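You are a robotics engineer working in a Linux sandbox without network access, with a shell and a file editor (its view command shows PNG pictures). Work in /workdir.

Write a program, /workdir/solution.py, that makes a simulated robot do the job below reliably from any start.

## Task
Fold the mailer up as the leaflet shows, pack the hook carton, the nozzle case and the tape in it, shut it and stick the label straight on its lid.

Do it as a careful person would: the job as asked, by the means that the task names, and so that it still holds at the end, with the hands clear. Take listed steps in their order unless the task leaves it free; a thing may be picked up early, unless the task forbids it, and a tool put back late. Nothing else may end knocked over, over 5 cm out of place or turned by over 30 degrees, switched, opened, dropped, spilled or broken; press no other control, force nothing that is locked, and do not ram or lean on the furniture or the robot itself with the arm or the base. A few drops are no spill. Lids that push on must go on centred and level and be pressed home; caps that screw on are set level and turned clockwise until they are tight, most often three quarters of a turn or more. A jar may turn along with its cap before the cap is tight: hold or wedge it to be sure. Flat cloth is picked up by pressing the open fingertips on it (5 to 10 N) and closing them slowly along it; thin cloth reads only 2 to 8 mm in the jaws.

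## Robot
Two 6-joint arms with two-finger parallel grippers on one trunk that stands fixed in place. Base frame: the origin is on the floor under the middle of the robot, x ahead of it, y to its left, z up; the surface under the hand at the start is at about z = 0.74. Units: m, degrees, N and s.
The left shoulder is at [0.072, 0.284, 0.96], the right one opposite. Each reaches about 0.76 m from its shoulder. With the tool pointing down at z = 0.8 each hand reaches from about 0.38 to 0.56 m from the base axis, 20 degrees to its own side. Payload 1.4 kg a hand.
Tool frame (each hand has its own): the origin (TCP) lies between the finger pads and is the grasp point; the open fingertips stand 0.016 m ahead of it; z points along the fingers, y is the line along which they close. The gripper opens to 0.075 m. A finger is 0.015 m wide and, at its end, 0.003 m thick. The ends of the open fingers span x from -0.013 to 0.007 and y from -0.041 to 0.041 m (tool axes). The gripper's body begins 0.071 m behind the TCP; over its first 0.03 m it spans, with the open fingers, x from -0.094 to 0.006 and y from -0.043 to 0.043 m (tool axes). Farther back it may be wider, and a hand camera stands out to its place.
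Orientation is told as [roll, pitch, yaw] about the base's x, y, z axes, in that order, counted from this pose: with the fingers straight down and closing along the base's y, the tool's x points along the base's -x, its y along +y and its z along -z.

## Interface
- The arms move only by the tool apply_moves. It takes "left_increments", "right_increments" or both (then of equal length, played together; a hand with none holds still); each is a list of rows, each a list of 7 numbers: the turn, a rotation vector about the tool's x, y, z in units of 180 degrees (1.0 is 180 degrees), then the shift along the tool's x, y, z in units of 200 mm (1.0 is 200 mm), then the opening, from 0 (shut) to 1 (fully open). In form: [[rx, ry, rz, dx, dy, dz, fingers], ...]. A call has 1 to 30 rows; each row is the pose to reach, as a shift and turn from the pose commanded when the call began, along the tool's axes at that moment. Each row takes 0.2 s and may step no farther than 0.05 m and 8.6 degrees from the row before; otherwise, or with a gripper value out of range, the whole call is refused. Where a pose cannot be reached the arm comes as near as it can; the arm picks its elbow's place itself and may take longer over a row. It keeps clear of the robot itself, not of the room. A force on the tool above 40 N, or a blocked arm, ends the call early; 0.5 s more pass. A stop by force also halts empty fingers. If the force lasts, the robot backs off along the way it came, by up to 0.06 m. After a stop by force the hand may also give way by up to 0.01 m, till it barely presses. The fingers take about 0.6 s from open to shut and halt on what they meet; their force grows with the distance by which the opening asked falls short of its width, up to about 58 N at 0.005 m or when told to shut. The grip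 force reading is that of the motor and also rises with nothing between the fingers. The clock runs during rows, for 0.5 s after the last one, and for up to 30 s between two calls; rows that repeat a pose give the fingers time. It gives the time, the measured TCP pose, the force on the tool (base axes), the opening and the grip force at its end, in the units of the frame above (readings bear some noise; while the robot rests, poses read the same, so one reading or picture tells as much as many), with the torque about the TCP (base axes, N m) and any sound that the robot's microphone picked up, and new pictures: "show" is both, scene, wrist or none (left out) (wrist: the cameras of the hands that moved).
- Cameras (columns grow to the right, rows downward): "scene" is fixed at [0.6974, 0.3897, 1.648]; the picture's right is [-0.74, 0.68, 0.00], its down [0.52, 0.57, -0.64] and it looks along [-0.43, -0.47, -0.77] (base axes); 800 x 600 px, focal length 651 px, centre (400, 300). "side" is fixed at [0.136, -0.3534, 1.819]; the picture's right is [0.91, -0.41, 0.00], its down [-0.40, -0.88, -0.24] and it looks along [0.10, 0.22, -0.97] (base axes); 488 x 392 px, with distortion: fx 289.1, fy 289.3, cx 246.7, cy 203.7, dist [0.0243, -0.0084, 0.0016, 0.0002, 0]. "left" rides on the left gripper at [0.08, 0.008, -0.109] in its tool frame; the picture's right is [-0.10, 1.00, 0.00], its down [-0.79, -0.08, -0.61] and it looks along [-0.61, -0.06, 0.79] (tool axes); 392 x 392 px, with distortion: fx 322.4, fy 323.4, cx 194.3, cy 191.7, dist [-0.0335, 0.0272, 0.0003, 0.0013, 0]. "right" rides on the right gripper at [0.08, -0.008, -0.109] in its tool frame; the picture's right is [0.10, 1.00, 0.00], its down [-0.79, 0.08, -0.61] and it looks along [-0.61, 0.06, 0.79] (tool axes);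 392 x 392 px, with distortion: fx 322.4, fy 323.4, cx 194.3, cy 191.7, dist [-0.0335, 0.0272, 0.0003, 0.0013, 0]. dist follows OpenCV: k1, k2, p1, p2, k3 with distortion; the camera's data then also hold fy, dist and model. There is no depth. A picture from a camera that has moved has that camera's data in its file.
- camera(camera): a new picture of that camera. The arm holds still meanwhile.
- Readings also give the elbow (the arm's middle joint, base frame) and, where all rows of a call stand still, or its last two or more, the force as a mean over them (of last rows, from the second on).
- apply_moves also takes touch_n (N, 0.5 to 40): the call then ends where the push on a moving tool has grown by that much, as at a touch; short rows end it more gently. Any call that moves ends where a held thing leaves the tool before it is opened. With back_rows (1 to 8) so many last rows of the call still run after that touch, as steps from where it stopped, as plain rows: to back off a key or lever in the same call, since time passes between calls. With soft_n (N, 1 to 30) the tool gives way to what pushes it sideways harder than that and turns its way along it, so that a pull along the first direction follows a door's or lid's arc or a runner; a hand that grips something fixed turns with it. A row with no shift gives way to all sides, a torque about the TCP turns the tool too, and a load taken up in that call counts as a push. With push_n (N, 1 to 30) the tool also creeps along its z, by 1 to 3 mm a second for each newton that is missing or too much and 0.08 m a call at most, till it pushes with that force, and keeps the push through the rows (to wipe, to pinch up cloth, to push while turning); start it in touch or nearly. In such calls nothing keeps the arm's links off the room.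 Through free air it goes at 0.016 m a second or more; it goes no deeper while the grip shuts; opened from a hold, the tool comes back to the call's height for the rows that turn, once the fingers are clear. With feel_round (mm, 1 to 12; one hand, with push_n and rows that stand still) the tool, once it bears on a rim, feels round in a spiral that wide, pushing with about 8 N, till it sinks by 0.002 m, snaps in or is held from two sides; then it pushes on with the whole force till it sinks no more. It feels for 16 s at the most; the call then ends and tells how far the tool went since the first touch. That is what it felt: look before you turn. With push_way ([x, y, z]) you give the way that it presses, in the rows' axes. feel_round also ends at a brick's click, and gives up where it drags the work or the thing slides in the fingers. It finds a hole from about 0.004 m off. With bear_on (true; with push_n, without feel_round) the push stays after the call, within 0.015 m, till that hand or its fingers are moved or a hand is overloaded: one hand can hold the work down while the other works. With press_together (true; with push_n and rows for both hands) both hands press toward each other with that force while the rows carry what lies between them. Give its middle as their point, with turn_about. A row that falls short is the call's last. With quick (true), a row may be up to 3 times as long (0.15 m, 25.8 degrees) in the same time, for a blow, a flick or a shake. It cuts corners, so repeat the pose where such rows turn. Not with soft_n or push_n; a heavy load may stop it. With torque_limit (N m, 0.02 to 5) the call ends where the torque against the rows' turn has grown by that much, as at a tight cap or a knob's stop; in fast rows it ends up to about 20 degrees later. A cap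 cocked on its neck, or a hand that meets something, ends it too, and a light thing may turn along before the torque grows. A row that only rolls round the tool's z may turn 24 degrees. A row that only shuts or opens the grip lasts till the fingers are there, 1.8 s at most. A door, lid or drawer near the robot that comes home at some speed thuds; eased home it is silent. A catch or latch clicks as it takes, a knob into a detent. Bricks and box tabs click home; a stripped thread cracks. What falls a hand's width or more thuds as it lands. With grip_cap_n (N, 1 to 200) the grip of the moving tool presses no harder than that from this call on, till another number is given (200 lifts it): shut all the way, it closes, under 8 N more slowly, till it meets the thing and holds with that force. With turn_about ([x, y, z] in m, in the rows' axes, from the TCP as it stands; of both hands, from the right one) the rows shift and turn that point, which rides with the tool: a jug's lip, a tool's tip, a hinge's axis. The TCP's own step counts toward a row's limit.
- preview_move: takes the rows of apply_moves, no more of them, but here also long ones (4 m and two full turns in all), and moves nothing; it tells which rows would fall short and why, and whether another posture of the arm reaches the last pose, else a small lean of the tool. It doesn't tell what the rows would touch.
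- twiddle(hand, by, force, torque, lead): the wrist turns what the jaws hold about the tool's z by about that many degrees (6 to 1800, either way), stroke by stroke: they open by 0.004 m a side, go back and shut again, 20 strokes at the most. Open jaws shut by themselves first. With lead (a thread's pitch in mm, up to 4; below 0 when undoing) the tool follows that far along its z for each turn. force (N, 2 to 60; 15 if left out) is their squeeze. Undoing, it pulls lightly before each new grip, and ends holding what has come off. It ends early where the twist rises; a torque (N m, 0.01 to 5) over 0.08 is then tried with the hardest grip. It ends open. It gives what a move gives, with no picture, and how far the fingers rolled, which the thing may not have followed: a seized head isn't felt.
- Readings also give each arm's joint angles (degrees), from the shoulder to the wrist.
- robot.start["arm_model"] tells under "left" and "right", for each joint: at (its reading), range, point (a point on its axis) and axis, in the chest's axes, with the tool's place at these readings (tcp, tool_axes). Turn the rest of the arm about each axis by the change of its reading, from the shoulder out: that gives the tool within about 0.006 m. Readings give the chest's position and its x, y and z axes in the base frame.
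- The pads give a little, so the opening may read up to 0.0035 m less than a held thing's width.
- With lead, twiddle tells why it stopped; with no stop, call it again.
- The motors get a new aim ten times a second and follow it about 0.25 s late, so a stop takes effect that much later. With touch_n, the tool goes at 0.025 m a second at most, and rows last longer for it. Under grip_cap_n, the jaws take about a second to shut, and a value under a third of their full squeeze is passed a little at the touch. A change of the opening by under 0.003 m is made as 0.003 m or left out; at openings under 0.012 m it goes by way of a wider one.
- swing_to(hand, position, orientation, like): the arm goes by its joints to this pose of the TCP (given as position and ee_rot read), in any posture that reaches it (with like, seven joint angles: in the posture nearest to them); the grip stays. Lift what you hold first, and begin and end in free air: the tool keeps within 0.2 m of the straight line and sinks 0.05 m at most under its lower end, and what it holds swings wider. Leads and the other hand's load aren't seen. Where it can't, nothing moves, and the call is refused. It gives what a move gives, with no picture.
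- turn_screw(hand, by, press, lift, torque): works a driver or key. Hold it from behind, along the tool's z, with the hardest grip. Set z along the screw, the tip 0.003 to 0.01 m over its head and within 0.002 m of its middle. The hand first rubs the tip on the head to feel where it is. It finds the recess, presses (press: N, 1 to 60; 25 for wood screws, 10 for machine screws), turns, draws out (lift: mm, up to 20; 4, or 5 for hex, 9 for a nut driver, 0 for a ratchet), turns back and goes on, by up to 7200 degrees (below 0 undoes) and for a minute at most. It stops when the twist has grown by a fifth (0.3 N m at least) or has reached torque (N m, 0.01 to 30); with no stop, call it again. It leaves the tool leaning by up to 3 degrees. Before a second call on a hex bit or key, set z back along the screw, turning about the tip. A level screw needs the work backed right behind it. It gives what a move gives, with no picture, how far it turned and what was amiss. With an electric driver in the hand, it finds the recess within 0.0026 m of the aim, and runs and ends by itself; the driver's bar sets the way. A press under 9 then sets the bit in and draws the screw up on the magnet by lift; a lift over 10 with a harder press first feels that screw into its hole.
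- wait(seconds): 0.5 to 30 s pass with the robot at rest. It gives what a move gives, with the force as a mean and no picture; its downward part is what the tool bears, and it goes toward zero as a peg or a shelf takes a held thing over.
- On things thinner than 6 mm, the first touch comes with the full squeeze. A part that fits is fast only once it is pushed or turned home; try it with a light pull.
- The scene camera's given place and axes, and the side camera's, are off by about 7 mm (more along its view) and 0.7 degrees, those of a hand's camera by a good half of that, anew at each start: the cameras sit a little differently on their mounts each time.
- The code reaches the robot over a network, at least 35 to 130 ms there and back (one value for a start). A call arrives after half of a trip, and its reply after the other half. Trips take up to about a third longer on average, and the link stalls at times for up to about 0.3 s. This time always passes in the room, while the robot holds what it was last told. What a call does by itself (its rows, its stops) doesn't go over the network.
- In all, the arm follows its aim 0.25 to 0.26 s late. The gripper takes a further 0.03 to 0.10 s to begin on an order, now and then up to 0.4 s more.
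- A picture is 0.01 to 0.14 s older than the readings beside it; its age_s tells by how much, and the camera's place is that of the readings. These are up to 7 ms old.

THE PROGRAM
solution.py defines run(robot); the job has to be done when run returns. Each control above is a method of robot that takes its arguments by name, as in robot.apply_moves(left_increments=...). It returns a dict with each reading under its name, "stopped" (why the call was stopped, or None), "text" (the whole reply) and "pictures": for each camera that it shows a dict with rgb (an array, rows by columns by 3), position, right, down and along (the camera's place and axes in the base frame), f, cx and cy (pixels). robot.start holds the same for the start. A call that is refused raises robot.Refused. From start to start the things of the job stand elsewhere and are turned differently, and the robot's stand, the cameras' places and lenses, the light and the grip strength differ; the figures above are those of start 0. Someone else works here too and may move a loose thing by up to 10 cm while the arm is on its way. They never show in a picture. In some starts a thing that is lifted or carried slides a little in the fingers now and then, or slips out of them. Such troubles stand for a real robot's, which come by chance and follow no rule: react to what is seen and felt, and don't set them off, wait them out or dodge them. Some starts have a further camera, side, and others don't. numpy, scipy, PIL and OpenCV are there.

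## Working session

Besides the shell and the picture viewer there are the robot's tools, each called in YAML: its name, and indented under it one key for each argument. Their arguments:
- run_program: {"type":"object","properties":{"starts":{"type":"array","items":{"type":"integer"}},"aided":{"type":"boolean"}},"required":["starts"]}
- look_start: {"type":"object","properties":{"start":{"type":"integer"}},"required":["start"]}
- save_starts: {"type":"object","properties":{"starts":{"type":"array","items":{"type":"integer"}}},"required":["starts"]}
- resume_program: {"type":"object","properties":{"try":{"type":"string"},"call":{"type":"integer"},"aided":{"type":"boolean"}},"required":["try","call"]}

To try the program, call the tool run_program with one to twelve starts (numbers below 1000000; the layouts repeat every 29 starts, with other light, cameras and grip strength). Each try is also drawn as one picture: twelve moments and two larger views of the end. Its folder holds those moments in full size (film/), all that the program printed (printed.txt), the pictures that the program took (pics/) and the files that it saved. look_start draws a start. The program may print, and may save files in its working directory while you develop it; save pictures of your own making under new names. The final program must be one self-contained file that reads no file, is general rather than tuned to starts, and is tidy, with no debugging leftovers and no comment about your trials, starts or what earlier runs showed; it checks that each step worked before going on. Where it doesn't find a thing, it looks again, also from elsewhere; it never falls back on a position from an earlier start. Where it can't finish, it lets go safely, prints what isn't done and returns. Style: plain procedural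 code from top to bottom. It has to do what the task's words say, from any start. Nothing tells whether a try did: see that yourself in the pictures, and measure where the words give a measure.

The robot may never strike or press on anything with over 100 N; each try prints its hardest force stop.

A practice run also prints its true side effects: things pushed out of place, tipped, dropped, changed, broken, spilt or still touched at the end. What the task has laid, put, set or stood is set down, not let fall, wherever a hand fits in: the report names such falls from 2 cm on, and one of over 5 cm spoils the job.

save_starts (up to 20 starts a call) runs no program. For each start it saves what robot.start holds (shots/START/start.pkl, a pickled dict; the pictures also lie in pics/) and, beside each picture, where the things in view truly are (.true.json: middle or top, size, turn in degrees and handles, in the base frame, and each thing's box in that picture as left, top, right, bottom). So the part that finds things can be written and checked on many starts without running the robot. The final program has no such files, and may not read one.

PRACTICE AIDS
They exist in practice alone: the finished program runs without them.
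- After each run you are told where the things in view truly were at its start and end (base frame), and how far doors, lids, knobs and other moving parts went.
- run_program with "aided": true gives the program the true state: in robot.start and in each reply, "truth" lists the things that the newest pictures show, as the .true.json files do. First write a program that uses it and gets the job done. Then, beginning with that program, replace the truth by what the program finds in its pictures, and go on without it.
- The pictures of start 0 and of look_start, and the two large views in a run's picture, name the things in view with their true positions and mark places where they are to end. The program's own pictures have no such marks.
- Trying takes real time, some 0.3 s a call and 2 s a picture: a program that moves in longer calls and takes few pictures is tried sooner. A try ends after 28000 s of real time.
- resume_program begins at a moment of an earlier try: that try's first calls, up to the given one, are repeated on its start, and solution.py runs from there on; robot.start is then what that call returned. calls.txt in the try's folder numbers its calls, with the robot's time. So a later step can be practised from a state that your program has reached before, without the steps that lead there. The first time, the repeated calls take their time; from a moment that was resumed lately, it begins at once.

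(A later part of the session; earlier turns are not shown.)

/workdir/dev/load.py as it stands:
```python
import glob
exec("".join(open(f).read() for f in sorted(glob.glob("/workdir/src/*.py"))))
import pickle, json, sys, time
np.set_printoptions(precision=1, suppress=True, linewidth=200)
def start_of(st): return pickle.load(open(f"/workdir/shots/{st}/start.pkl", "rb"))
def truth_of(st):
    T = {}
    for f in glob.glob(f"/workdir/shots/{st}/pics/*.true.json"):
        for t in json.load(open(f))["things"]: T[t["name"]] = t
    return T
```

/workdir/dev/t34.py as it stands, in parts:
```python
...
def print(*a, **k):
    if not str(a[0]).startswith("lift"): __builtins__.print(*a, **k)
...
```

```bash
cd /workdir && cat src/g_pack.py src/h_lid.py src/i_label.py src/z_run.py
```

```text
# ---------------------------------------------------------------- packing

# Length and width of each thing, and where along v it goes (mm).
GOODS = {"hook carton": (75, 48, 50), "nozzle case": (62, 40, 0), "tape": (49, 49, -50)}
BESIDE = (-40, 215, 125)  # where the hand passes the standing lid on its way between tray and mailer
Grasp = namedtuple("Grasp", "p R lean by_ends width over")


def heading_of(place):
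    return np.degrees(np.arctan2(place[1] + 0.3, place[0] - 0.06))


def choose_grasp(name, place):
    """A way to take a thing at this x, y and yaw by two sides, and the place from which the hand then sees it.

    The hand leans as it has to under the standing lid; the less it leans, the nearer to its end it takes the thing.
    Where need be it comes a little askew, and the jaws turn the thing straight. The last resort is an upright hand.
    """
    yaws = [heading_of(place) + k for k in (0, 20, -20, 40, -40, 65, -65, 90, -90)] if name == "tape" else [place[2], place[2] + 180]
    choices = []
    for skews, leans in (((0,), (32, 36, 40, 28, 24)), ((12, -12, 22, -22), (32, 40, 48, 24)),
                         ((0, 12, -12, 22, -22), (18, 12)), ((0, -12, 12), (0,))):
        choices += [(yaw, skew, lean, False) for skew in skews for lean in leans for yaw in yaws]
        if name == "nozzle case" and skews == (0,):
            choices += [(yaw + 90, 0, lean, True) for lean in (32, 36, 40, 24, 16) for yaw in yaws]
    grasps = []
    for yaw, skew, lean, by_ends in choices:
        R, ahead = turn(Z, yaw + skew) @ stance(0, lean), 4 if name == "tape" or by_ends or not lean else min(2, 1.3 * lean - 39)
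        tip = np.r_[place[:2], TABLE + 0.01] + ahead / 1000 * turn(Z, yaw)[:, 0]
        for sight in (turn(Z, yaw + skew) @ stance(0, angle) for angle in (lean, lean / 2, 0)):
            grasps.append(Grasp(tip - R @ TIP, R, lean, by_ends, GOODS[name][0 if by_ends else 1], (tip - 0.115 * sight[:, 2], sight)))
    return within_reach("right", [([(grasp.p, grasp.R), grasp.over], grasp) for grasp in grasps], name)


def holds(grasp):
    return abs(S.last["right_opening"] * 1000 - grasp.width + 1) < 6


def pick(name):
    """Find a thing, take it gently by two sides and lift it. Gives the grasp, or None if it was missed.

    A thing that only an upright hand reaches is just turned across the arm's way, for the next attempt.
    """
    place = search(name)
    for _ in range(4):
        grasp = choose_grasp(name, place)
        travel({"right": (*grasp.over, JAW)})
        before, (score, place) = place, spot(look("right"), name, place, 0.13, 0.001)
        print("close look %.2f" % score, None if place is None else (place - before) * [1000, 1000, 1])  #dev
        if score < 0.5:
            park("right")
            place = search(name)
        elif np.linalg.norm((place - before)[:2]) < 0.015:
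            break
    grasp = choose_grasp(name, place)
    judge(name, place)  #dev
    p, R, opening = grasp.p, grasp.R, min(JAW, grasp.width / 1000 + 0.027)
    travel({"right": (*grasp.over, JAW)})
    go("right", p + Z * 0.025, R, opening, step=0.025)
    go("right", p, R, step=0.008)
    go("right", p, R, 0, rest=6, grip_cap_n=12)
    rep("gripped %d %s" % (grasp.lean, grasp.by_ends), "right")  #dev
    if not grasp.lean:
        R = turn(Z, heading_of(place) - 55) @ DOWN
        go("right", p + Z * 0.002, R)
    elif holds(grasp):
        go("right", p + Z * 0.04, R, step=0.015)
        go("right", *grasp.over)
        return grasp if holds(grasp) else None
    go("right", *aim("right"), opening, rest=2)
    go("right", p + Z * 0.1, R)
    return None


def put_in(name, grasp):
    """Set the held thing on the mailer's floor. Beside a wall the hand leans away from it."""
    v, opening = -GOODS[name][2], grasp.width + 6
    axes = stance(-90, 0, grasp.lean) if grasp.by_ends else leaning(-v / 4.7, grasp.lean)
    u = 0 if grasp.by_ends else min(8, 1.3 * grasp.lean - 35)
    travel({"right": at("right", BESIDE, axes)})
    trace("right", [((u - 15, v * 0.6, 110), axes)])
    if holds(grasp):
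        trace("right", [((u, v * 0.7, 60), axes), ((u, v, 25), axes)], step=0.015)
        trace("right", [((u, v, 13), axes)], step=0.005)
        rep("down", "right")  #dev
        trace("right", [((u, v, 13), axes, opening)], rest=2)
        trace("right", [((u, v, 32), axes, opening)], step=0.008)
        trace("right", [((u - 3, v * 0.7, 60), axes, opening), ((u - 15, v * 0.6, 115), axes, opening)])


def is_packed(name, views):
    score, place = max((spot(view, name, S.pose, 0.11, 0.002) for view in views.values()), key=lambda found: found[0])
    print("packed", name, "%.2f" % score, None if place is None else local(np.r_[place[:2], TABLE])[:2])  #dev
    return score > 0.4 and (np.abs((place - S.pose)[:2] @ turn(Z, S.pose[2])[:2, :2]) < [0.035, 0.068]).all()


def pack():
    for name in GOODS:
        for _ in range(5):
            grasp = pick(name)
            if grasp:
                put_in(name, grasp)
            packed = grasp and is_packed(name, locate("right", viewpoint="above"))
            park("right")
            if packed:
                break
        else:
            raise Failed("the %s does not get into the mailer" % name)
        show_items()  #dev


# ---------------------------------------------------------------- the lid

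def on_lid(lid, flap, u, v):
    """Point on the outer face of the lid or its flap, from its place on the flat blank."""
    R, p = placings({"back": 90, "lid": lid, "flap": flap})["lid" if u < 223 else "flap"]
    return R @ [u, v, 0] + p


def lid_lean():
    """How far the lid has come from upright toward shut."""
    return S.folds["back"] + S.folds["lid"] - 90


def take_side(hand):
    """Pinch a finished side wall from above."""
    axes = leaning(0, 48)
    travel({hand: at(hand, (-32, 135, 110), leaning(15, 30), 26)})
    trace(hand, [((-26, 90, 84), leaning(0, 44), 26)])
    trace(hand, [((-14, 90, 48), axes, 26)], step=0.015)
    trace(hand, [((-14, 90, 48), axes, 0)], rest=3, grip_cap_n=200)
    if not pinches_card(hand):
        raise Failed("the %s side wall is not caught" % hand)


def leave_side(hand):
    let_go(hand, 26, 0)
    trace(hand, [((-26, 90, 82), leaning(0, 44), 26), ((-32, 135, 110), leaning(15, 30), 26)], step=0.025)


def crease_flap():
    """Pinch the flap and fold it right over, so that it springs back to about square.

    The lid is tipped back meanwhile, as the hand cannot point upward.
    """
    def stop(lid, flap, opening=0, back=0):
        point, axes, _ = grip("flap", {"back": 90, "lid": lid, "flap": flap}, (254, 50), 35)
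        return point - back * axes[:, 2], axes @ turn(Z, 180), opening

    lid, flap = lid_lean(), S.folds["flap"]
    travel({"right": at("right", *stop(lid, flap, 45, 60))})
    trace("right", [stop(lid, flap, 45)], step=0.02)
    trace("right", [stop(lid, flap)], rest=3, grip_cap_n=200)
    trace("right", [stop(-15, 30), stop(-30, 70), stop(-44, 110), stop(-53, 135), stop(-54, 140)], swing=5)
    peek("peak", "scene", *HANDS)  #dev
    pause(4)
    trace("right", [stop(-44, 115), stop(-25, 90), stop(0, 80)], swing=5)
    trace("right", [stop(0, 80, 24)], rest=2)
    trace("right", [stop(-4, 80, 24, 55)])


def crease_wing(hand):
    """Pinch a wing and fold it square; it springs half way back."""
    def stop(bend, opening, back=0):
        point, axes, _ = grip("left wing", {"back": 90, "lid": lid, "left wing": bend}, (176, 120), 22)
        return point - back * axes[:, 2], axes, opening

    lid, first = lid_lean(), max(S.folds[hand + " wing"], -8) + 2
    travel({hand: at(hand, *stop(first + 3, 56, 50))})
    trace(hand, [stop(first, 56)], step=0.02)
    trace(hand, [stop(first, 0)], rest=3, grip_cap_n=200)
    trace(hand, [stop(bend, 0) for bend in np.linspace(first, 96, 8)], rest=6)
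    trace(hand, [stop(72, 0), stop(52, 0)])
    trace(hand, [stop(52, 24)], rest=2)
    trace(hand, [stop(52, 24, 45)])


def flatten_wing(hand, gap):
    """Push a creased wing in with one finger and squeeze it toward the lid, so that it springs back to square."""
    def stop(v, opening, off=1):
        return R @ [168, v, -off] + p, axes, opening, 1

    folds = {"back": 90, "lid": lid_lean()}
    R, p = placings(folds)["lid"]
    axes = grip("left wing", folds, (176, 120), 22)[1]
    travel({hand: at(hand, *stop(158, 34, -55))})
    trace(hand, [stop(142, 34, 9)])
    trace(hand, [stop(84, 34, 9), stop(68, 32, 4), stop(59, 28)], step=0.012)
    trace(hand, [stop(58, gap)], rest=6)
    peek("squeezed", "scene", hand)  #dev
    trace(hand, [stop(60, 30), stop(74, 36, 4), stop(125, 36, 7)], step=0.015)


def fold_wing(hand):
    """Fold a wing till it stays about square; a wing that stands out would catch on the side wall."""
    wing = hand + " wing"
    locate(hand, viewpoint="front")
    for gap in (11, 11, 9.5, 8):
        if S.folds[wing] < 35:
            crease_wing(hand)
            locate(hand, worked={wing: 50}, viewpoint="front")
        if S.folds[wing] >= 35:
            flatten_wing(hand, gap)
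            locate(hand, worked={wing: 83}, viewpoint="front")
        if S.folds[wing] > 79.5:
            return
    raise Failed("the %s does not stay in" % wing)


def crease_lid():
    locate("left")
    take_side("left")
    shift_mailer("left", (0.45, free_y("box", [(0.45, 0)], -0.09, 0.01), 0))
    lean_on("left", 20)
    locate("right", viewpoint="front")
    for _ in range(2):
        crease_flap()
        locate("right", worked={"flap": 76, "lid": -5}, viewpoint="front")
        if S.folds["flap"] > 55:
            break
    else:
        raise Failed("the flap does not stay folded")
    shift_mailer("left", (0.405, free_y("box", [(0.405, 0)], 0.005, 0.05), 0))
    lean_on("left")
    fold_wing("right")
    take_side("right")
    leave_side("left")
    shift_mailer("right", (0.405, free_y("wings", [(0.405, 0)], -0.15, 0.03), 0))
    lean_on("right")
    fold_wing("left")


def astride(lid, flap, ahead, along=42, slack=0):
    """Stop with the near fingertip on the flap, so far from its crease, and the far finger on the lid."""
    axes = stance(-90, ahead, 0) @ turn(Y, -np.interp(lid + flap, [70, 150], [35, 15]))
    front, ridge = on_lid(lid, flap, 223 + along, 0), on_lid(lid, 0, 222.9, 0)
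    down = on_lid(lid, 0, 221.9, 0) - ridge
    back = ridge + down * ((front - ridge) @ axes[:, 2]) / (down @ axes[:, 2]) * (ahead < lid)
    return front, axes, (back - front) @ axes[:, 1] + slack, -1


def on_ridge(lid, u, ahead, opening, down=0):
    """Stop with the far finger's tip on the lid."""
    return on_lid(lid, 0, u, 0) - [0, 0, down], stance(-90, ahead, 0) @ turn(Y, -15), opening, 1


def shut_lid(hand):
    """Hold the flap folded under between the jaws, swing the lid down, let the flap out and press the lid home."""
    lid = lid_lean()
    point, *rest = astride(lid, S.folds["flap"], 0, slack=10)
    travel({hand: at(hand, point + [0, 110, 15], stance(-90, 0, 42), *rest[1:])})
    trace(hand, [(point + [0, 0, 12], *rest)], step=0.02)
    for state in ((lid + 8, 90, -3, 42, 7), (lid + 12, 102, -6, 42, 4), (8, 115, -3), (14, 118, 20), (27, 118, 34), (40, 118, 44), (52, 118, 46), (63, 118, 46, 38)):
        trace(hand, [astride(*state)], step=0.008, swing=5)
        peek("%d %d" % state[:2], "scene", hand)  #dev
    for state in ((68, 203, 30, 45, 2), (72, 203, 12, 45, 2), (90, 203, 5, 45, 6)):
        trace(hand, [on_ridge(*state)], step=0.008, swing=5)
        peek("%d %d" % (state[0], state[2]), "scene", hand)  #dev
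    pause(2)
    trace(hand, [on_ridge(90, 203, 5, 45, -12)], step=0.003)
    trace(hand, [on_ridge(90, 203, 5, 45, -70)], step=0.015)


def close():
    park("left")
    shift_mailer("right", (0.42, np.clip(S.pose[1], -0.08, -0.02), -17))
    leave_side("right")
    locate("right", viewpoint="front")
    shut_lid("right")
    S.locked.update(("flap", "left wing", "right wing"))
    locate("right", worked={"lid": 90})
    if lid_lean() < 84:
        raise Failed("the lid does not stay shut")


# ---------------------------------------------------------------- the label

LID = 67.5  # height of the shut lid, mm
LABEL_PLACE = -20  # v of the label's middle on it, mm


def label_grip(dip, slant, u, v, z, opening=0.0, roll=0.0):
    """Stop for the lower pad, with the jaws over and under the label's near edge.

    The hand slants in from the left, and the plane between its jaws dips toward the label's far edge.
    """
    axes = turn(X, roll) @ turn(Y, dip) @ turn(Z, -slant) @ np.column_stack([-Y, -Z, X])
    return np.array([u, v, z], float), axes, opening, 1


def on_corner(dip, back=0):
    """Place along u and height of the pinch when the label's near strip is bent up by the dip."""
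    out, z = polar(dip, 17 + back)
    return -15 - out, z - 1.5


def choose_scoop(place):
    """Dip and slant at which the left hand reaches the label, and a stop from which it sees it."""
    choices = []
    for dips, slants in (((35, 45, 30, 55), (20, 25, 30, 15, 10)), ((45, 55, 65), (20, 30, 38, 45))):
        for dip, slant in ((dip, slant) for dip in dips for slant in slants):
            stops = [label_grip(dip, slant, u, v, FEEDER + z, opening, roll) for u, v, z, opening, roll in (
                (-60, 15, 60, 40, 0), (-62, 40, -8, 30, 0), (-30, 40, 10, 30, 0), (-30, 40, 80, 0, 24))]
            choices.append(([at("left", *stop, pose=place) for stop in stops], (dip, slant, stops[0])))
    return within_reach("left", choices, "label")


def find_label():
    """The label's x, y and yaw and its height (mm) as the left hand sees them, and that hand's dip and slant."""
    place = search("label")
    for _ in range(4):
        dip, slant, stop = choose_scoop(place)
        travel({"left": at("left", *stop, pose=place)})
        S.tag = "find label"  #dev
        view = look("left")
        score, seen = spot(view, "label", place, 0.16, 0.002)
        seen, level, share = fit_label(view, seen, FEEDER) if score > 0.4 else (place, 0, 0)
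        print("label %.2f share %.2f level %.1f" % (score, share, level), (seen - place) * [1000, 1000, 1], dip, slant)  #dev
        judge("label", seen)  #dev
        if share < 0.4:
            park("left")
            place = search("label")
        elif (np.abs(seen - place) < [0.015, 0.015, 8]).all():
            return seen, level, dip, slant
        else:
            place = seen
    raise Failed("the label is not seen well enough")


def take_label():
    """Scoop up the label's free left corner, pinch it and peel the label off sideways. Gives the hand's slant."""
    place, level, dip, slant = find_label()

    def stop(u, v, z, opening=0.0, roll=0.0):
        return label_grip(dip, slant, u, v, level + z, opening, roll)

    opening, (u, z) = np.interp(dip, [35, 65], [26, 42]), on_corner(dip)
    under = min(-36, -43.5 + 8 / np.tan(np.radians(dip)))
    trace("left", [stop(-62, 44, 30, opening), stop(-62, 44, -8, opening)], place, step=0.015)
    trace("left", [stop(under, 40, -8, opening)], place, step=0.008)
    trace("left", [stop(under, 40, -2, opening), stop(u, 40, z, opening)], place, step=0.005)
    trace("left", [stop(u, 40, z)], place, rest=3, grip_cap_n=200)
    lab("shut", "left")  #dev
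    way = [stop(*([0, line, 0] + turn(X, roll) @ [u, 40 - line, z]), roll=roll)
           for roll, line in ((8, 28), (16, 25), (24, 15), (24, -10), (24, -50), (24, -150))]
    trace("left", way, place, step=0.005, swing=3)
    lab("off", "left", "scene")  #dev
    return slant


def label_error(held):
    """How far the label lies from its place on the lid (u, v in mm, yaw) as the right hand sees both from above."""
    view = look("right")
    guess = np.r_[S.pose[:2] * 1000, 0, 0, 0, S.pose[2], [S.folds[hinge] for hinge in HINGES]]
    state, _ = fit_mailer([view], guess, np.r_[8, 8, 3, 1, 1, 3, [2 if hinge == "lid" else 0.3 for hinge in HINGES]])
    axes = turn(Z, state[5])[:2, :2]
    wanted = np.r_[(state[:2] + axes @ [0.5, LABEL_PLACE]) / 1000, state[5]]
    seen, level, share = fit_label(view, wanted, LID + state[2] + 1, held)
    error = np.r_[(seen - wanted)[:2] @ axes * 1000, seen[2] - wanted[2]]
    print("label error", error, "level %.1f share %.2f" % (level - state[2], share), (state - guess)[:6])  #dev
    lab("   ")  #dev
    return error if share > 0.4 else None


def lay_label(slant):
    """Rest the label's far edge on the lid and slide it straight, pin that edge and draw the lower finger out.

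    Laid flat it would stick at once. Tells whether there was a label in the hand.
    """
    def stop(u, v, z, opening=0.0):
        return label_grip(30, slant, u, v, LID + 8 + z, opening)

    (u, z), (out, up) = on_corner(30), on_corner(30, 40)
    origin, axes = frame_of(S.pose)
    place = np.r_[(origin + axes @ [-0.001, LABEL_PLACE / 1000, 0])[:2], S.pose[2]]
    travel({"left": at("left", *stop(u, 40, 80), pose=place), "right": at("right", *VIEWPOINTS["lid"])})
    trace("left", [stop(u, 40, z)], place, step=0.008)
    S.tag = "laid"  #dev
    for attempt in range(5):
        error = label_error(held=True)
        if error is None and not attempt:
            trace("left", [stop(u, 40, 80)], place)
            return False
        if error is None or (np.abs(error) < [1.5, 3, 1.2]).all():
            break
        place = place - np.r_[axes[:2, :2] @ error[:2] / 1000, error[2]]
        trace("left", [stop(u, 40, z)], place, step=0.004, swing=2)
    pin = stance(0, 10, 22)
    travel({"right": at("right", (32, 50, 110), pin, 0)})
    trace("right", [((32, 40, LID + 8), pin)], step=0.012)
    trace("right", [((32, 40, LID - 2), pin)], step=0.004)
    bear_down(12, "right")
    rep("pinned", "right")  #dev
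    lab("pinned", "scene")  #dev
    trace("left", [stop(u, 40, z - 5, 12)], place, rest=3)
    trace("left", [stop(out, 40, up - 7, 12)], place, step=0.005)
    lab("free", "scene")  #dev
    trace("left", [stop(out, 80, 70, 12)], place)
    park("left")
    return True


def press_label():
    """Dab the label down all over, from its far edge to its near one; wiping would drag the box along."""
    axes, depth = stance(0, 10, 10), LID - lag("right")[2]
    way = [((32, 40, LID + 12), axes)]
    for u, columns in ((32, 1), (0, -1), (-30, 1)):
        for v in (60, 40, 20, 0, -20)[::columns]:
            way += [((u, v, z), axes) for z in (LID + 8, depth, depth, depth, LID + 8)]
    trace("right", way, step=0.02)
    trace("right", [((-40, 60, LID + 70), axes)])


def label():
    for _ in range(3):
        park(*HANDS)
        if lay_label(take_label()):
            break
    else:
        raise Failed("the label is not caught")
    press_label()
    locate("right", worked={"lid": 90}, viewpoint="lid")
    error = label_error(held=False)
    park("right")
    if error is None or abs(error[2]) > 5 or lid_lean() < 84:
        raise Failed("the label does not lie straight on a shut lid")


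# ---------------------------------------------------------------- the job

def withdraw():
    """Let go of whatever the hands hold and take them clear."""
    for hand in HANDS:
        try:
            let_go(hand, min(75, S.last[hand + "_opening"] * 1000 + 20), 50)
            p, R = aim(hand)
            go(hand, np.r_[p[:2], max(p[2], TABLE + 0.16)], R)
            park(hand)
        except S.robot.Refused:
            print("The %s hand could not be taken clear." % hand)


def run(robot):
    steps = [(find_mailer, "finding the mailer"), (raise_walls, "raising the front and back wall"),
             (prepare_sides, "folding the ears in"), (lock_sides, "locking the side walls"), (pack, "packing"),
             (crease_lid, "folding the flap and the wings"), (close, "shutting the lid"), (label, "labelling")]
    begin(robot)
    for index, (step, _) in enumerate(steps):
        try:
            step()
        except (Failed, robot.Refused) as reason:
            withdraw()
            print("Stopped: %s. Not done: %s." % (reason, ", ".join(name for _, name in steps[index:])))
            return
    print("The mailer is folded, packed, shut and labelled.")
```

```bash
cd /workdir && cat dev/devlib.py dev/e4.py dev/e5.py dev/pr.sh dev/sec.sh; ls dev; ls runs 2>/dev/null | tail -5; ls
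```

```text
# ---------------------------------------------------------------- dev only
import pickle, time, os
np.set_printoptions(precision=1, suppress=True, linewidth=200)
LOG = []
_print0 = print; _OUT = []
def print(*a, **k):
    if not _OUT: _OUT.append(open("out.txt", "w"))
    _print0(*a, **k, file=_OUT[0], flush=True)
_T0 = time.time()
_look0 = look
def look(name):
    r = S.robot.camera(camera=name)
    v = View(name, hand_camera(name, reading(name)) if name in HANDS else S.fixed[name], r["pictures"][name]["rgb"], {h: (*where(h), S.last[h + "_opening"]) for h in HANDS})
    S.truth = r.get("truth")
    LOG.append(dict(tag=getattr(S, "tag", ""), name=name, cam=tuple(v.camera), rgb=v.rgb, truth=S.truth, t=S.last["t"], hands={h: (*where(h), S.last[h + "_opening"]) for h in HANDS}, pose=getattr(S, "pose", None), folds=dict(getattr(S, "folds", {}))))
    return v
def dump():
    pickle.dump(LOG, open("log.pkl", "wb"))
class Counting:
    def __init__(self, robot, n=0): self.r = robot; self.n = n; self.start = robot.start
    def __getattr__(self, k):
        f = getattr(self.r, k)
        if k == "Refused": return f
        def g(**kw):
            self.n += 1
            return f(**kw)
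        return g
def checkpoint(name):
    d = {k: v for k, v in vars(S).items() if k != "robot"}
    d["last"] = {k: v for k, v in d["last"].items() if k != "pictures"}
    d["fixed"] = {k: tuple(v) for k, v in S.fixed.items()}; d["mount"] = {k: tuple(v) for k, v in S.mount.items()}
    d["calls"] = S.robot.n
    pickle.dump(d, open(f"ck_{name}.pkl", "wb"))
    print("CK", name, "call", S.robot.n, "t", S.last["t"], "wall %.0f" % (time.time() - _T0))
def restore(robot, path):
    vars(S).update(pickle.load(open(path, "rb")))
    S.fixed = {k: Camera(*v) for k, v in S.fixed.items()}; S.mount = {k: Camera(*v) for k, v in S.mount.items()}
    S.robot = Counting(robot, S.calls); S.heard = []
def local(p):
    o, A = frame_of(S.pose)
    return A.T @ (p - o) * 1000
def rep(tag, *hands):
    o, A = frame_of(S.pose)
    for h in hands or HANDS:
        p, R = where(h); pa, Ra = aim(h)
        print(tag, h[0], "tip", local(p + R @ TIP), "lag", A.T @ (p + R @ TIP - pa - Ra @ TIP) * 1000, "rot", A.T @ turn_of(R @ Ra.T), "F", A.T @ S.last[h + "_ft_force"], "op %.1f" % (S.last[h + "_opening"] * 1000), S.last["stopped"] or "", *[l for l in S.last["text"].split("\n") if "reach" in l or "sound" in l or "click" in l])
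def angles(tag, *cams):
    S.tag = tag; T = {}
    for c in cams or ("scene",):
        look(c)
        T.update({t["name"]: t for t in S.truth or []})
    m = T.get("mailer")
    short = lambda n: "".join(w[0] for w in n.split()[1:]).upper()
    print(tag, "TRUE", m and (np.round(np.array(m["centre"]) * 1000), m["yaw"] + 90, m["tilt"]), " ".join("%s=%.0f" % (short(n), t["now"]) for n, t in sorted(T.items()) if "now" in t and abs(t["now"]) > 1))
    return T
def tell(tag, *hands):
    T = {t["name"]: t for t in S.last.get("truth") or []}
    m = T.get("mailer")
    short = lambda n: "".join(w[0] for w in n.split()[1:]).upper()
    print(tag, "t%.0f" % S.last["t"], m and ((local(np.array(m["centre"]))[:2]), "%.0f" % (m["yaw"] + 90 - S.pose[2]), m["tilt"]), " ".join("%s=%.0f" % (short(n), t["now"]) for n, t in sorted(T.items()) if "now" in t and abs(t["now"]) > 1))
    for h in hands: rep("   ", h)
    return T
_move0 = move
def move(ways, **kw):
    for h, way in ways.items():
        r = [round(room(h, *read_pose(h, *w[:2]))) for w in way]
        if min(r) < 3: print("ROOM", h, r)
    ok = _move0(ways, **kw)
    if not ok:
        print("SHORT", S.stopped, [l for l in S.last["text"].split("\n") if "reach" in l])
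        S.shorts = getattr(S, "shorts", 0) + 1
        if S.shorts > 5: raise Failed("too many stops")
    return ok
_send0 = send
def send(rows, **kw):
    r = _send0(rows, **kw)
    if r: print("STOP", r[:70])
    for l in S.last["text"].split("\n"):
        if any(k in l for k in ("sound", "click", "heard", "thud")): print("SOUND", l)
    return r
FULL = {"front": "front wall", "back": "back wall", "lid": "lid", "flap": "tuck flap"}
for _h in HANDS: FULL.update({_h + " front ear": _h + " front ear", _h + " back ear": _h + " back ear", _h + " wing": _h + " lid wing", _h + " outer": _h + " outer wall", _h + " top": _h + " wall top", _h + " inner": _h + " inner wall"})
def preview(hand, stops):
    p0, R0 = S.command[hand]; rows = []
    for st in stops:
        p, R, op = at(hand, *st); p, R = read_pose(hand, p, R)
        rows.append([*(turn_of(R0.T @ R) / 180), *(R0.T @ (p - p0) / 0.2), op / JAW])
    return S.robot.preview_move(**{hand + "_increments": rows})

def peek(tag, cam, *hands):
    S.tag = tag; look(cam)
    short = lambda n: "".join(w[0] for w in n.split()[1:]).upper()
    print(tag, " ".join("%s=%.1f" % (short(t["name"]), t["now"]) for t in sorted(S.truth or [], key=lambda t: t["name"]) if "now" in t and abs(t["now"]) > 2))
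    for h in hands: rep("    ", h)
import sys
SH = {k: "".join(w[0] for w in k.split()).upper() if " " in k else k for k in FULL}
def recent(n=4): return {t["name"]: t for e in LOG[-n:] for t in e["truth"] or []}
def truth_pose(T):
    A, B, yaws = [], [], []
    for k, uv in (("front", (-54, 0)), ("back", (54, 0)), ("left outer", (0, 93.3)), ("right outer", (0, -93.3))):
        if "mailer " + FULL[k] in T: A.append(uv); B.append(np.array(T["mailer " + FULL[k]]["pivot"][:2]) * 1000)
    if "mailer" in T: A.append((0, 0)); B.append(np.array(T["mailer"]["centre"][:2]) * 1000); yaws.append((T["mailer"]["yaw"] + 180) % 180 - 90)
    for k in ("front", "back", "lid", "flap"):
        if "mailer " + FULL[k] in T: a = np.array(T["mailer " + FULL[k]]["axis"]); a = a * np.sign(a[1]); yaws.append(np.degrees(np.arctan2(-a[0], a[1])))
    if not A and "mailer lid" in T and getattr(S, "folds", {}).get("back", 0) > 87: A.append((54, 0)); B.append(np.array(T["mailer lid"]["pivot"][:2]) * 1000)
    if not A or not yaws: return None
    yaw = np.mean(yaws); return np.r_[(np.array(B) - np.array(A) @ turn(Z, yaw)[:2, :2].T).mean(0) / 1000, yaw]
def gauged(p, yaw):
    m, g = S.anchor, S.gauge
    return np.r_[m[:2] + g[:2] + turn(Z, g[2])[:2, :2] @ (np.array(p[:2]) - m[:2]), yaw + g[2]]
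_locate0 = locate
def locate(*hands, **kw):
    f = sys._getframe(1); S.tag = "%s:%d" % (f.f_code.co_name, f.f_lineno - f.f_code.co_firstlineno)
    before, old = S.pose, dict(S.folds)
    try: return _locate0(*hands, **kw)
    finally:
        n = len(S.fixed) + 2; T = recent(n); tp = truth_pose(T)
        for e in LOG[-n:]: e["worked"] = dict(kw.get("worked", ())); e["fit"] = S.state; e["locked"] = set(S.locked)
        err = "" if tp is None or not hasattr(S, "gauge") else (S.pose - gauged(tp, tp[2])) * [1000, 1000, 1]
        tr = {k: T["mailer " + n]["now"] for k, n in FULL.items() if "mailer " + n in T}
        show = [k for k in HINGES if k in kw.get("worked", ()) or abs(S.folds[k] - old[k]) > 3 or k in tr and abs(tr[k] - S.folds[k]) > 4]
        d = turn(Z, -before[2])[:2, :2] @ (S.pose - before)[:2] * 1000
        print(S.tag, "c%d t%.0f" % (S.robot.n, S.last["t"]), "(%.0f %.0f %.0f)" % (*S.pose[:2] * 1000, S.pose[2]), "moved %.0f %.0f %.0f" % (*d, S.pose[2] - before[2]), "err", err, "tilt %.1f" % np.hypot(*S.state[3:5]), "sh %.2f" % S.share,
              " ".join("%s=%.0f%s" % (SH[k], S.folds[k], "/%.0f" % tr[k] if k in tr else "") for k in show))
def judge(name, place):
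    t = recent(1).get(name)
    if t: e = place - gauged(t["centre"], t["yaw"] + (90 if name == "label" else 0)); print("  spot error", e[:2] * 1000, "%.0f" % ((e[2] + 90) % 180 - 90))
def show_items():
    T = recent(); m = truth_pose(T); line = ""
    for n in GOODS:
        if n in T and m is not None:
            t = T[n]; q = turn(Z, -m[2]) @ (np.array(t["centre"]) - [*m[:2], TABLE]) * 1000
            if abs(q[1]) < 120: line += " %s %.0f %.0f %.0f y%.0f t%.0f" % (n[:4], *q, (t["yaw"] - m[2] + 90) % 180 - 90, t["tilt"])
    print("  items", line)
def lab(tag, *cams):
    S.tag = tag
    for c in cams: look(c)
    T = recent(len(cams) or 1); t = T.get("label"); f = T.get("mailer lid")
    if t and f and np.hypot(*(np.array(t["centre"]) - f["pivot"])[:2]) < 0.12:
        a = np.array(f["axis"]) * np.sign(f["axis"][1]); yw = np.degrees(np.arctan2(-a[0], a[1]))
        d = turn(Z, -yw) @ (np.array(t["centre"]) - f["pivot"]) * 1000 + [54, 0, 0]
        print(tag, "TRUE label", d, "yaw %.0f" % (t["yaw"] + 90 - yw), "tilt", t["tilt"], "z", (np.array(t["foot_top_z"]) - TABLE) * 1000, "lid", f["now"])
    else: print(tag, t and (t["centre"], t["yaw"], t["tilt"], t["foot_top_z"]))
def first(robot):
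    begin(Counting(robot)); find_mailer(); S.tag = "start"
    tp = truth_pose(recent(len(S.fixed)))
    if tp is not None: S.anchor, S.gauge = tp, S.pose - tp; print("gauge", S.gauge * [1000, 1000, 1], "pose", S.pose * [1000, 1000, 1])
def chain(robot, begin_at=0, stop_at=99, ck=None):
    try:
        if ck: restore(robot, ck)
        else: first(robot); checkpoint("0")
        for i, stage in list(enumerate(STAGES))[begin_at:stop_at]:
            stage(); checkpoint(str(i + 1)); _print0(i + 1, S.robot.n, end="; ")
    except Failed as e: print("FAILED", e); _print0("FAILED", e)
    except Exception:
        import traceback; print(traceback.format_exc()); _print0("ERROR", traceback.format_exc()[-300:])
    finally: dump()
STAGES = [raise_walls, prepare_sides, lock_sides, pack, crease_lid, close, label]
def run(robot):
    chain(robot)
def revive(robot, run, ck, tag, calls):
    """State of an earlier try just after the locate with this tag."""
    restore(robot, "/workdir/runs/%s/ck_%s.pkl" % (run, ck)); S.robot.n = calls
    e = [e for e in pickle.load(open("/workdir/runs/%s/log.pkl" % run, "rb")) if e["tag"] == tag][-1]
    S.last = robot.start if "left_position" in robot.start else robot.wait(seconds=0.5)
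    S.pose = e["pose"]; p, R, op = at("left", *VIEWPOINTS["side"])
    S.command = {"left": read_pose("left", p, R), "right": reading("right")}; S.opening = {"left": op, "right": 0}
    st = e["fit"]; S.pose, S.folds, S.locked = np.r_[st[:2] / 1000, st[5]], dict(zip(HINGES, st[6:])), e["locked"]
_trace0 = trace
def trace(hand, way, pose=None, **options):
    r = _trace0(hand, way, pose, **options); peek("w %s" % np.round(way[-1][0]), "scene", hand); look("side") if "side" in S.fixed else 0
    return r
def run(robot):
    t = robot.start["t"]
    run, calls = min((("120_start39", 358, 464), ("120_start37", 405, 517), ("120_start50", 311, 408)), key=lambda r: abs(r[2] - t))[:2]
    try:
        revive(robot, run, 2, "lock_sides:9", calls)
        peek("begin", "scene", *HANDS)
        roll_side("left")
    except Failed as e: print("FAILED", e)
    finally: dump()
#!/bin/bash
d=$(ls -d /workdir/runs/${1} /workdir/runs/${1}_* 2>/dev/null | tail -1)
grep -v "^ *grip " $d/out.txt | sed 's/LIW=[0-9.]* //; s/RIW=[0-9.]* //; s/LWT=[0-9.]* //; s/RWT=[0-9.]* *//; s/LOW=[0-9.]* //; s/ROW=[0-9.]* *//; s/[LR][FB]E=90[.0?]* //g; s/[LR]O=90?* //g; s/[LR]T=8[01]?* //g; s/[LR]I=9[89]?* //g; s/  */ /g' | cut -c1-140
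#!/bin/bash
# section of a run's log after checkpoint $2 (up to the next one, or $3 more)
/workdir/dev/pr.sh $1 | awk -v a="CK $2 " -v b="CK $(( $2 + ${3:-1} )) " 'index($0,a)==1{p=1} p{print} index($0,b)==1{exit}' | sed 's/\[ /[/g; s/ \]/]/g; s/\. / /g; s/\.\]/]/g'
cal0.py
cal1.py
data.py
devlib.py
dry.py
dry2.py
e1.py
e2.py
e3.py
e4.py
e5.py
e_back.py
e_back2.py
e_front.py
ev.py
fit0.py
geo.py
h_lid_old.py
kin.py
lay.py
lib0.py
load.py
maps.py
obst.py
p1.py
p2.py
p3.py
pr.sh
r1.py
reach.py
refine.py
sec.sh
show.py
show2.py
sub.py
t1.py
t10.py
t11.py
t12.py
t13.py
t14.py
t15.py
t16.py
t17.py
t18.py
t19.py
t2.py
t20.py
t21.py
t22.py
t23.py
t24.py
t25.py
t26.py
t27.py
t28.py
t29.py
t3.py
t30.py
t31.py
t32.py
t33.py
t34.py
t4.py
t5.py
t6.py
t7.py
t8.py
t9.py
tips.py
tr.py
vis0.py
124_start36
124_start38
124_start40
124_start42
124_start43
__pycache__
dev
mk.sh
pics
rel.sh
runs
shots
solution.py
src
src_115
start0
v
```

```bash
cd /workdir && dev/sec.sh 124_start35 3 3 | tail -90
```

```text
CK 3 call 433 t 559.4 wall 1472
search hook carton 0.80
close look 0.89 [-3 -2 0]
 spot error [-4.5 -1.8] 2
gripped 32 False r tip [50.6 -341.2 7.9] lag [-5.2 -4.5 -2.1] rot [-1.1 1.1 -0.1] F [-1 0.4 0] op 47.3 
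down r tip [2.2 45.8 10.5] lag [-4.4 -4.2 -2.5] rot [-0.9 1.1 -0] F [-4.6 -2.7 11.4] op 47.3 
pack:6 c455 t592 (400 -18 -2) moved 2 1 -0 err [-0.5 -0.8 -0.4] tilt 0.6 sh 0.98 
packed hook carton 0.80 [-3.9 45.9]
 items hook -5 46 11 y0 t0
search nozzle case 0.87
close look 0.88 [-5 -7 5]
 spot error [-7.4 -7.4] 2
gripped 32 False r tip [-28.6 -324.8 9.4] lag [-4.9 -3.9 -0.6] rot [-0.8 1.1 0.1] F [1.8 -1.7 -0.5] op 39.8 
down r tip [2.8 -3.9 10.9] lag [-3.8 -3.9 -2.1] rot [-1 1 -0.1] F [-3.9 -3.7 11.3] op 39.5 
pack:6 c478 t627 (400 -18 -2) moved 0 0 0 err [-0.4 -0.8 -0.4] tilt 0.5 sh 0.99 
packed nozzle case 0.84 [14.2 -5.4]
 items hook -4 50 11 y1 t0 nozz 13 -5 11 y-1 t0
search tape 0.79
close look 0.56 [-4 -8 0]
 spot error [-7.3 -6.1] -74
gripped 32 False r tip [-105.6 -303.3 10.8] lag [-5.1 -3.9 0.8] rot [-0.7 1.5 0.1] F [-0.4 1.6 -0.3] op 46.8 
down r tip [4 -54.2 13.5] lag [-2.7 -4.2 0.5] rot [-1.5 0.7 -0.2] F [-2.7 0.6 11.8] op 46.8 
pack:6 c501 t660 (398 -23 -1) moved -2 -5 2 err [-0.5 -1.1 -0.3] tilt 0.2 sh 0.99 
packed tape 0.68 [10.5 -49.9]
 items hook -5 51 11 y0 t0 nozz 15 5 11 y-6 t0 tape 10 -51 11 y15 t0
CK 4 call 502 t 663.8 wall 1638
crease_lid:1 c507 t667 (398 -23 -1) moved -0 -0 -0 err [-0.5 -1.6 -0.5] tilt 0.2 sh 0.93 
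lean l tip [-16.7 87.6 38.7] lag [43 -25.7 32.4] rot [-5.9 -10.9 1.7] F [-4.3 1.2 21] op 8.7 
crease_lid:5 c520 t682 (451 -29 -1) moved 1 -4 -1 err [-1.4 -1.5 -0.6] tilt 0.6 sh 0.99 
peak BW=86.2 FW=89.3 LFE=89.8 L=-37.8 RLW=-15.3 TF=130.8
 l tip [-18.2 91.7 38.7] lag [43.6 -25.1 32.4] rot [-5.6 -11 1.8] F [-2.9 -0.1 21.7] op 8.7 
 r tip [104.4 -50.7 140.1] lag [-3.2 -0.7 10.5] rot [0.3 -2.6 0.8] F [-0.6 -0.7 8.1] op 2.2 
crease_lid:8 c534 t707 (451 -29 -1) moved 0 -0 0 err [-1.2 -1.8 -0.5] tilt 0.6 sh 0.99 lid=-4/-5 flap=76/76
lean l tip [-8.1 84.8 41] lag [33.9 -21.1 25.9] rot [-5 -8.8 1.7] F [0.1 0 17.1] op 8.7 
fold_wing:3 c543 t714 (414 -1 0) moved 9 -6 0 err [-1.6 -1.9 -0.5] tilt 0.4 sh 0.98 
fold_wing:7 c555 t734 (415 -0 1) moved 1 1 1 err [-0.8 -1.9 -0.6] tilt 0.5 sh 0.98 RW=50/50
squeezed FW=89.5 LFE=89.8 L=-7.2 RLW=151.3 
 r tip [53.3 -63.5 105.9] lag [-2.2 -5.5 -9.7] rot [-1.8 1.4 -0.5] F [-3 -2 0.5] op 11.2 
fold_wing:10 c566 t750 (415 1 1) moved 0 1 0 err [-0.4 -2.1 -0.5] tilt 0.3 sh 0.98 RW=83/82
lean r tip [-26.6 -92.5 35.6] lag [36.3 18.4 23.5] rot [4.6 -8.6 -1.1] F [-1.6 0.6 18.1] op 8.7 
fold_wing:3 c583 t768 (402 -71 1) moved -3 -1 1 err [-2.4 -2.4 -0.2] tilt 0.7 sh 0.98 
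fold_wing:7 c595 t787 (403 -71 1) moved 2 -1 -1 err [-1.7 -2.2 -0.3] tilt 0.5 sh 0.99 LW=50/50
squeezed FW=89.5 LLW=162.2 L=-8.6 RFE=89.5 RLW=81.4 TF=75.7
 l tip [56.4 59 112.1] lag [0.3 1 -3.4] rot [0.3 0.2 0.2] F [1.5 1.1 0.4] op 11.5 
fold_wing:10 c606 t803 (403 -72 1) moved -1 -1 0 err [-1.4 -2.6 -0.5] tilt 0.3 sh 0.99 LW=90/88
CK 5 call 606 t 803.0 wall 2129
close:4 c619 t816 (422 -72 -17) moved 2 1 -0 err [-0.7 -1.3 -0.7] tilt 0.6 sh 1.00 
0 90 BW=90.0 FW=89.5 LLW=88.2 RLW=81.0 TF=100.2
 r tip [37.5 0.3 166.3] lag [-0.8 0.2 -4.8] rot [-0.5 1.2 0.1] F [-3.7 -2.4 -0.1] op 49.8 
3 102 BW=90.2 FW=89.5 LLW=88.2 L=4.7 RLW=81.0 TF=110.3
 r tip [30 0 153.6] lag [-0.5 0 -4.6] rot [-0.4 1.2 -0.1] F [-5 -3.3 0.4] op 46.8 
8 115 BW=90.5 FW=89.5 LLW=88.2 L=8.1 RLW=81.0 TF=122.0
 r tip [23 0.1 142.6] lag [-0.8 0.1 -4.2] rot [-0.4 1.4 0] F [2.8 2.1 1.9] op 41.2 
14 118 BW=90.6 FW=89.5 LLW=88.2 L=14.6 RLW=81.0 TF=126.8
 r tip [13.5 -1.5 140] lag [-2.2 -1.5 -7.4] rot [-1.1 1.4 -0.5] F [2.7 3.2 1] op 41.2 
27 118 BW=91.2 FW=89.5 LLW=88.2 L=21.3 RLW=81.1 TF=131.6
 r tip [1.6 -1.4 135.9] lag [3.3 -1.4 -1.2] rot [-0.6 0.3 -0.9] F [1.3 -0.8 1.7] op 41.2 
40 118 BW=91.2 FW=89.5 LLW=88.2 L=34.5 RFE=89.5 RLW=87.3 TF=130.0
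 r tip [-11.9 -2.1 123.1] lag [3.8 -2.1 1.4] rot [-0.8 -0.6 -0.8] F [0 -0.4 1.1] op 41.2 
52 118 BW=91.2 FW=89.5 LLW=88.2 L=48.3 RFE=89.5 RLW=88.2 TF=123.3
 r tip [-21.8 -2.2 104.2] lag [1.6 -2.2 0.7] rot [-0.8 -0.1 -0.6] F [-0.9 -3.4 5.3] op 41.2 
63 118 BW=91.2 FW=89.5 LLW=88.5 L=60.7 RFE=89.5 RLW=88.5 TF=123.1
 r tip [-25.4 -2.7 89.1] lag [1.5 -2.7 0.3] rot [-0.8 -0.4 -0.4] F [-1 -1.2 4.6] op 37.5 
68 30 BW=91.2 FW=89.5 LLW=88.6 L=65.7 RFE=89.5 RLW=88.6 TF=105.4
 r tip [-38.3 -0.9 86.3] lag [5 -0.9 0.5] rot [-1 -1.3 -0.3] F [0.5 0.4 0.3] op 44.8 
72 12 BW=91.2 FW=89.5 LLW=88.7 L=71.7 RFE=89.5 RLW=88.7 TF=103.2
 r tip [-43.9 -0.4 85.5] lag [4.1 -0.4 -1.4] rot [-0.8 -0.8 -0.2] F [-1 -2.8 2.3] op 44.8 
90 5 BW=88.3 FW=89.5 LLW=88.9 L=85.8 RFE=89.5 RLW=88.9 TF=92.9
 r tip [-43.1 -2.4 68.6] lag [9.8 -2.4 9] rot [-1.2 -2.6 -0.6] F [-6.3 -3.3 26.7] op 44.5 
close:7 c651 t845 (418 -70 -17) moved -4 0 -0 err [-1.7 -0.2 -0.9] tilt 0.9 sh 0.96 lid=100/83 flap=76/96 RW=83/89 RT=81/93 RI=99/86
CK 6 call 651 t 844.9 wall 2244
```

```bash
cd /workdir && cat dev/show.py; ls runs/124_start35 | head -30; python3 - <<'E'
import pickle,numpy as np
L=pickle.load(open('/workdir/runs/124_start35/log.pkl','rb'))
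for i,e in enumerate(L):
    if e['t']>800 and e['t']<850: 
        T={t['name']:t for t in e['truth'] or []}
        print(i,e['tag'],e['name'],round(e['t']),[(n,np.round(np.array(T[n]['centre'])*1000).tolist(),T[n]['yaw']) for n in ('hook carton','nozzle case','tape','mailer') if n in T])
E
```

```text
import sys, pickle, cv2, numpy as np, glob
run = (glob.glob(f"/workdir/runs/{sys.argv[1]}") + sorted(glob.glob(f"/workdir/runs/{sys.argv[1]}_*")))[0]
L = pickle.load(open(run + "/log.pkl", "rb"))
if len(sys.argv) == 2:
    print([(i, e["tag"], e["name"]) for i, e in enumerate(L)]); sys.exit()
idx = eval("list(" + sys.argv[2] + ")") if sys.argv[2] != "all" else range(len(L))
size = int(sys.argv[3]) if len(sys.argv) > 3 else 392
cols = int(sys.argv[4]) if len(sys.argv) > 4 else 4
sys.path.insert(0, "/workdir/dev"); exec(open("/workdir/dev/load.py").read())
ims = []
for i in idx:
    e = L[i]; im = e["rgb"][..., ::-1]
    if e["name"] in ("scene", "side"):
        cam = Camera(*e["cam"]); c = np.array([e["pose"][0] + 0.02, e["pose"][1], 0.8]); q = project(cam, c)
        r = cam.focal[0] * 0.22 / np.linalg.norm(c - cam.p)
        M = np.array([[size / 2 / r, 0, size / 2 - q[0] * size / 2 / r], [0, size / 2 / r, size / 2 - q[1] * size / 2 / r]])
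        im = cv2.warpAffine(im, M, (size, size), flags=cv2.INTER_CUBIC)
    else: im = cv2.resize(im[::-1, ::-1], (size, size), interpolation=cv2.INTER_CUBIC)
    im = np.ascontiguousarray(im); cv2.putText(im, f"{i % len(L)} {e['tag']} {e['name']}", (3, 14), 0, 0.5, (0, 0, 255), 1); ims.append(im)
while len(ims) % cols and len(ims) > cols: ims.append(ims[0] * 0)
cv2.imwrite("/workdir/v/a.png", np.vstack([np.hstack(ims[i:i + cols]) for i in range(0, len(ims), cols)]))
calls.txt
ck_0.pkl
ck_1.pkl
ck_2.pkl
ck_3.pkl
ck_4.pkl
ck_5.pkl
ck_6.pkl
ck_7.pkl
film
film.png
log.pkl
out.txt
pics
printed.txt
solution.py
176 fold_wing:10 scene 803 [('hook carton', [414.0, -13.0, 751.0], 1.0), ('nozzle case', [433.0, -59.0, 751.0], 176.0), ('tape', [429.0, -116.0, 751.0], 16.0), ('mailer', [419.0, -64.0, 741.0], -89.0)]
177 fold_wing:10 side 803 [('hook carton', [414.0, -13.0, 751.0], 1.0), ('nozzle case', [433.0, -59.0, 751.0], 176.0), ('tape', [429.0, -116.0, 751.0], 16.0), ('mailer', [419.0, -64.0, 741.0], -89.0)]
178 fold_wing:10 left 803 [('hook carton', [414.0, -13.0, 751.0], 1.0), ('nozzle case', [433.0, -59.0, 751.0], 176.0), ('tape', [429.0, -116.0, 751.0], 16.0), ('mailer', [419.0, -64.0, 741.0], -89.0)]
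179 fold_wing:10 right 803 [('hook carton', [414.0, -13.0, 751.0], 1.0), ('nozzle case', [433.0, -59.0, 751.0], 176.0), ('tape', [429.0, -116.0, 751.0], 16.0), ('mailer', [419.0, -64.0, 741.0], -89.0)]
180 close:4 scene 816 [('hook carton', [439.0, -13.0, 751.0], -14.0), ('nozzle case', [446.0, -64.0, 751.0], 160.0), ('tape', [431.0, -118.0, 751.0], -1.0), ('mailer', [438.0, -65.0, 741.0], -107.0)]
181 close:4 side 816 [('hook carton', [439.0, -13.0, 751.0], -14.0), ('nozzle case', [446.0, -64.0, 751.0], 160.0), ('tape', [431.0, -118.0, 751.0], -1.0), ('mailer', [438.0, -65.0, 741.0], -107.0)]
182 close:4 left 816 [('hook carton', [439.0, -13.0, 751.0], -14.0), ('nozzle case', [446.0, -64.0, 751.0], 160.0), ('tape', [431.0, -118.0, 751.0], -1.0), ('mailer', [438.0, -65.0, 741.0], -107.0)]
183 close:4 right 816 [('hook carton', [439.0, -13.0, 751.0], -14.0), ('nozzle case', [446.0, -64.0, 751.0], 160.0), ('tape', [431.0, -118.0, 751.0], -1.0), ('mailer', [438.0, -65.0, 741.0], -107.0)]
184 0 90 scene 824 [('hook carton', [439.0, -13.0, 751.0], -14.0), ('nozzle case', [446.0, -64.0, 751.0], 160.0), ('tape', [431.0, -118.0, 751.0], -1.0), ('mailer', [438.0, -65.0, 741.0], -107.0)]
185 3 102 scene 825 [('hook carton', [439.0, -13.0, 751.0], -14.0), ('nozzle case', [446.0, -64.0, 751.0], 160.0), ('tape', [431.0, -118.0, 751.0], -1.0), ('mailer', [438.0, -65.0, 741.0], -107.0)]
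186 8 115 scene 826 [('hook carton', [439.0, -13.0, 751.0], -14.0), ('nozzle case', [446.0, -64.0, 751.0], 160.0), ('tape', [431.0, -118.0, 751.0], -1.0), ('mailer', [438.0, -65.0, 741.0], -107.0)]
187 14 118 scene 828 [('hook carton', [440.0, -13.0, 751.0], -14.0), ('nozzle case', [447.0, -64.0, 751.0], 160.0), ('tape', [431.0, -118.0, 751.0], -1.0), ('mailer', [438.0, -65.0, 742.0], -107.0)]
188 27 118 scene 829 [('hook carton', [440.0, -13.0, 753.0], -13.0), ('nozzle case', [447.0, -63.0, 754.0], 161.0), ('tape', [432.0, -118.0, 754.0], 0.0), ('mailer', [439.0, -65.0, 744.0], -106.0)]
189 40 118 scene 830 [('hook carton', [440.0, -13.0, 752.0], -13.0), ('nozzle case', [447.0, -63.0, 753.0], 161.0), ('tape', [432.0, -118.0, 753.0], 0.0), ('mailer', [439.0, -65.0, 743.0], -106.0)]
190 52 118 scene 832 [('hook carton', [440.0, -13.0, 751.0], -13.0), ('nozzle case', [448.0, -63.0, 751.0], 161.0), ('tape', [432.0, -118.0, 751.0], 0.0), ('mailer', [439.0, -65.0, 741.0], -106.0)]
191 63 118 scene 833 [('hook carton', [440.0, -13.0, 751.0], -13.0), ('nozzle case', [448.0, -63.0, 751.0], 161.0), ('tape', [432.0, -118.0, 751.0], 0.0), ('mailer', [439.0, -65.0, 741.0], -106.0)]
192 68 30 scene 834 [('hook carton', [438.0, -12.0, 751.0], -14.0), ('nozzle case', [446.0, -63.0, 751.0], 161.0), ('tape', [429.0, -118.0, 751.0], -1.0), ('mailer', [436.0, -65.0, 741.0], -107.0)]
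193 72 12 scene 836 [('hook carton', [438.0, -12.0, 751.0], -14.0), ('nozzle case', [445.0, -63.0, 751.0], 160.0), ('tape', [429.0, -118.0, 751.0], -1.0), ('mailer', [435.0, -65.0, 741.0], -107.0)]
194 90 5 scene 837 [('hook carton', [438.0, -12.0, 751.0], -14.0), ('nozzle case', [445.0, -63.0, 751.0], 160.0), ('tape', [429.0, -118.0, 751.0], -1.0), ('mailer', [435.0, -65.0, 741.0], -107.0)]
195 close:7 scene 845 [('hook carton', [437.0, -12.0, 751.0], -14.0), ('nozzle case', [444.0, -63.0, 751.0], 160.0), ('tape', [428.0, -118.0, 751.0], -1.0), ('mailer', [435.0, -65.0, 741.0], -107.0)]
196 close:7 side 845 [('hook carton', [437.0, -12.0, 751.0], -14.0), ('nozzle case', [444.0, -63.0, 751.0], 160.0), ('tape', [428.0, -118.0, 751.0], -1.0), ('mailer', [435.0, -65.0, 741.0], -107.0)]
197 close:7 left 845 [('hook carton', [437.0, -12.0, 751.0], -14.0), ('nozzle case', [444.0, -63.0, 751.0], 160.0), ('tape', [428.0, -118.0, 751.0], -1.0), ('mailer', [435.0, -65.0, 741.0], -107.0)]
198 close:7 right 845 [('mailer', [435.0, -65.0, 741.0], -107.0)]
199 close:7 scene 848 [('mailer', [435.0, -65.0, 741.0], -107.0)]
200 close:7 side 848 [('mailer', [435.0, -65.0, 741.0], -107.0)]
```

```bash
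cd /workdir && python3 dev/show.py 124_start35 "[180,181,183,192,193,194,195,196,198]" 420 3
```

```text
(no output)
```

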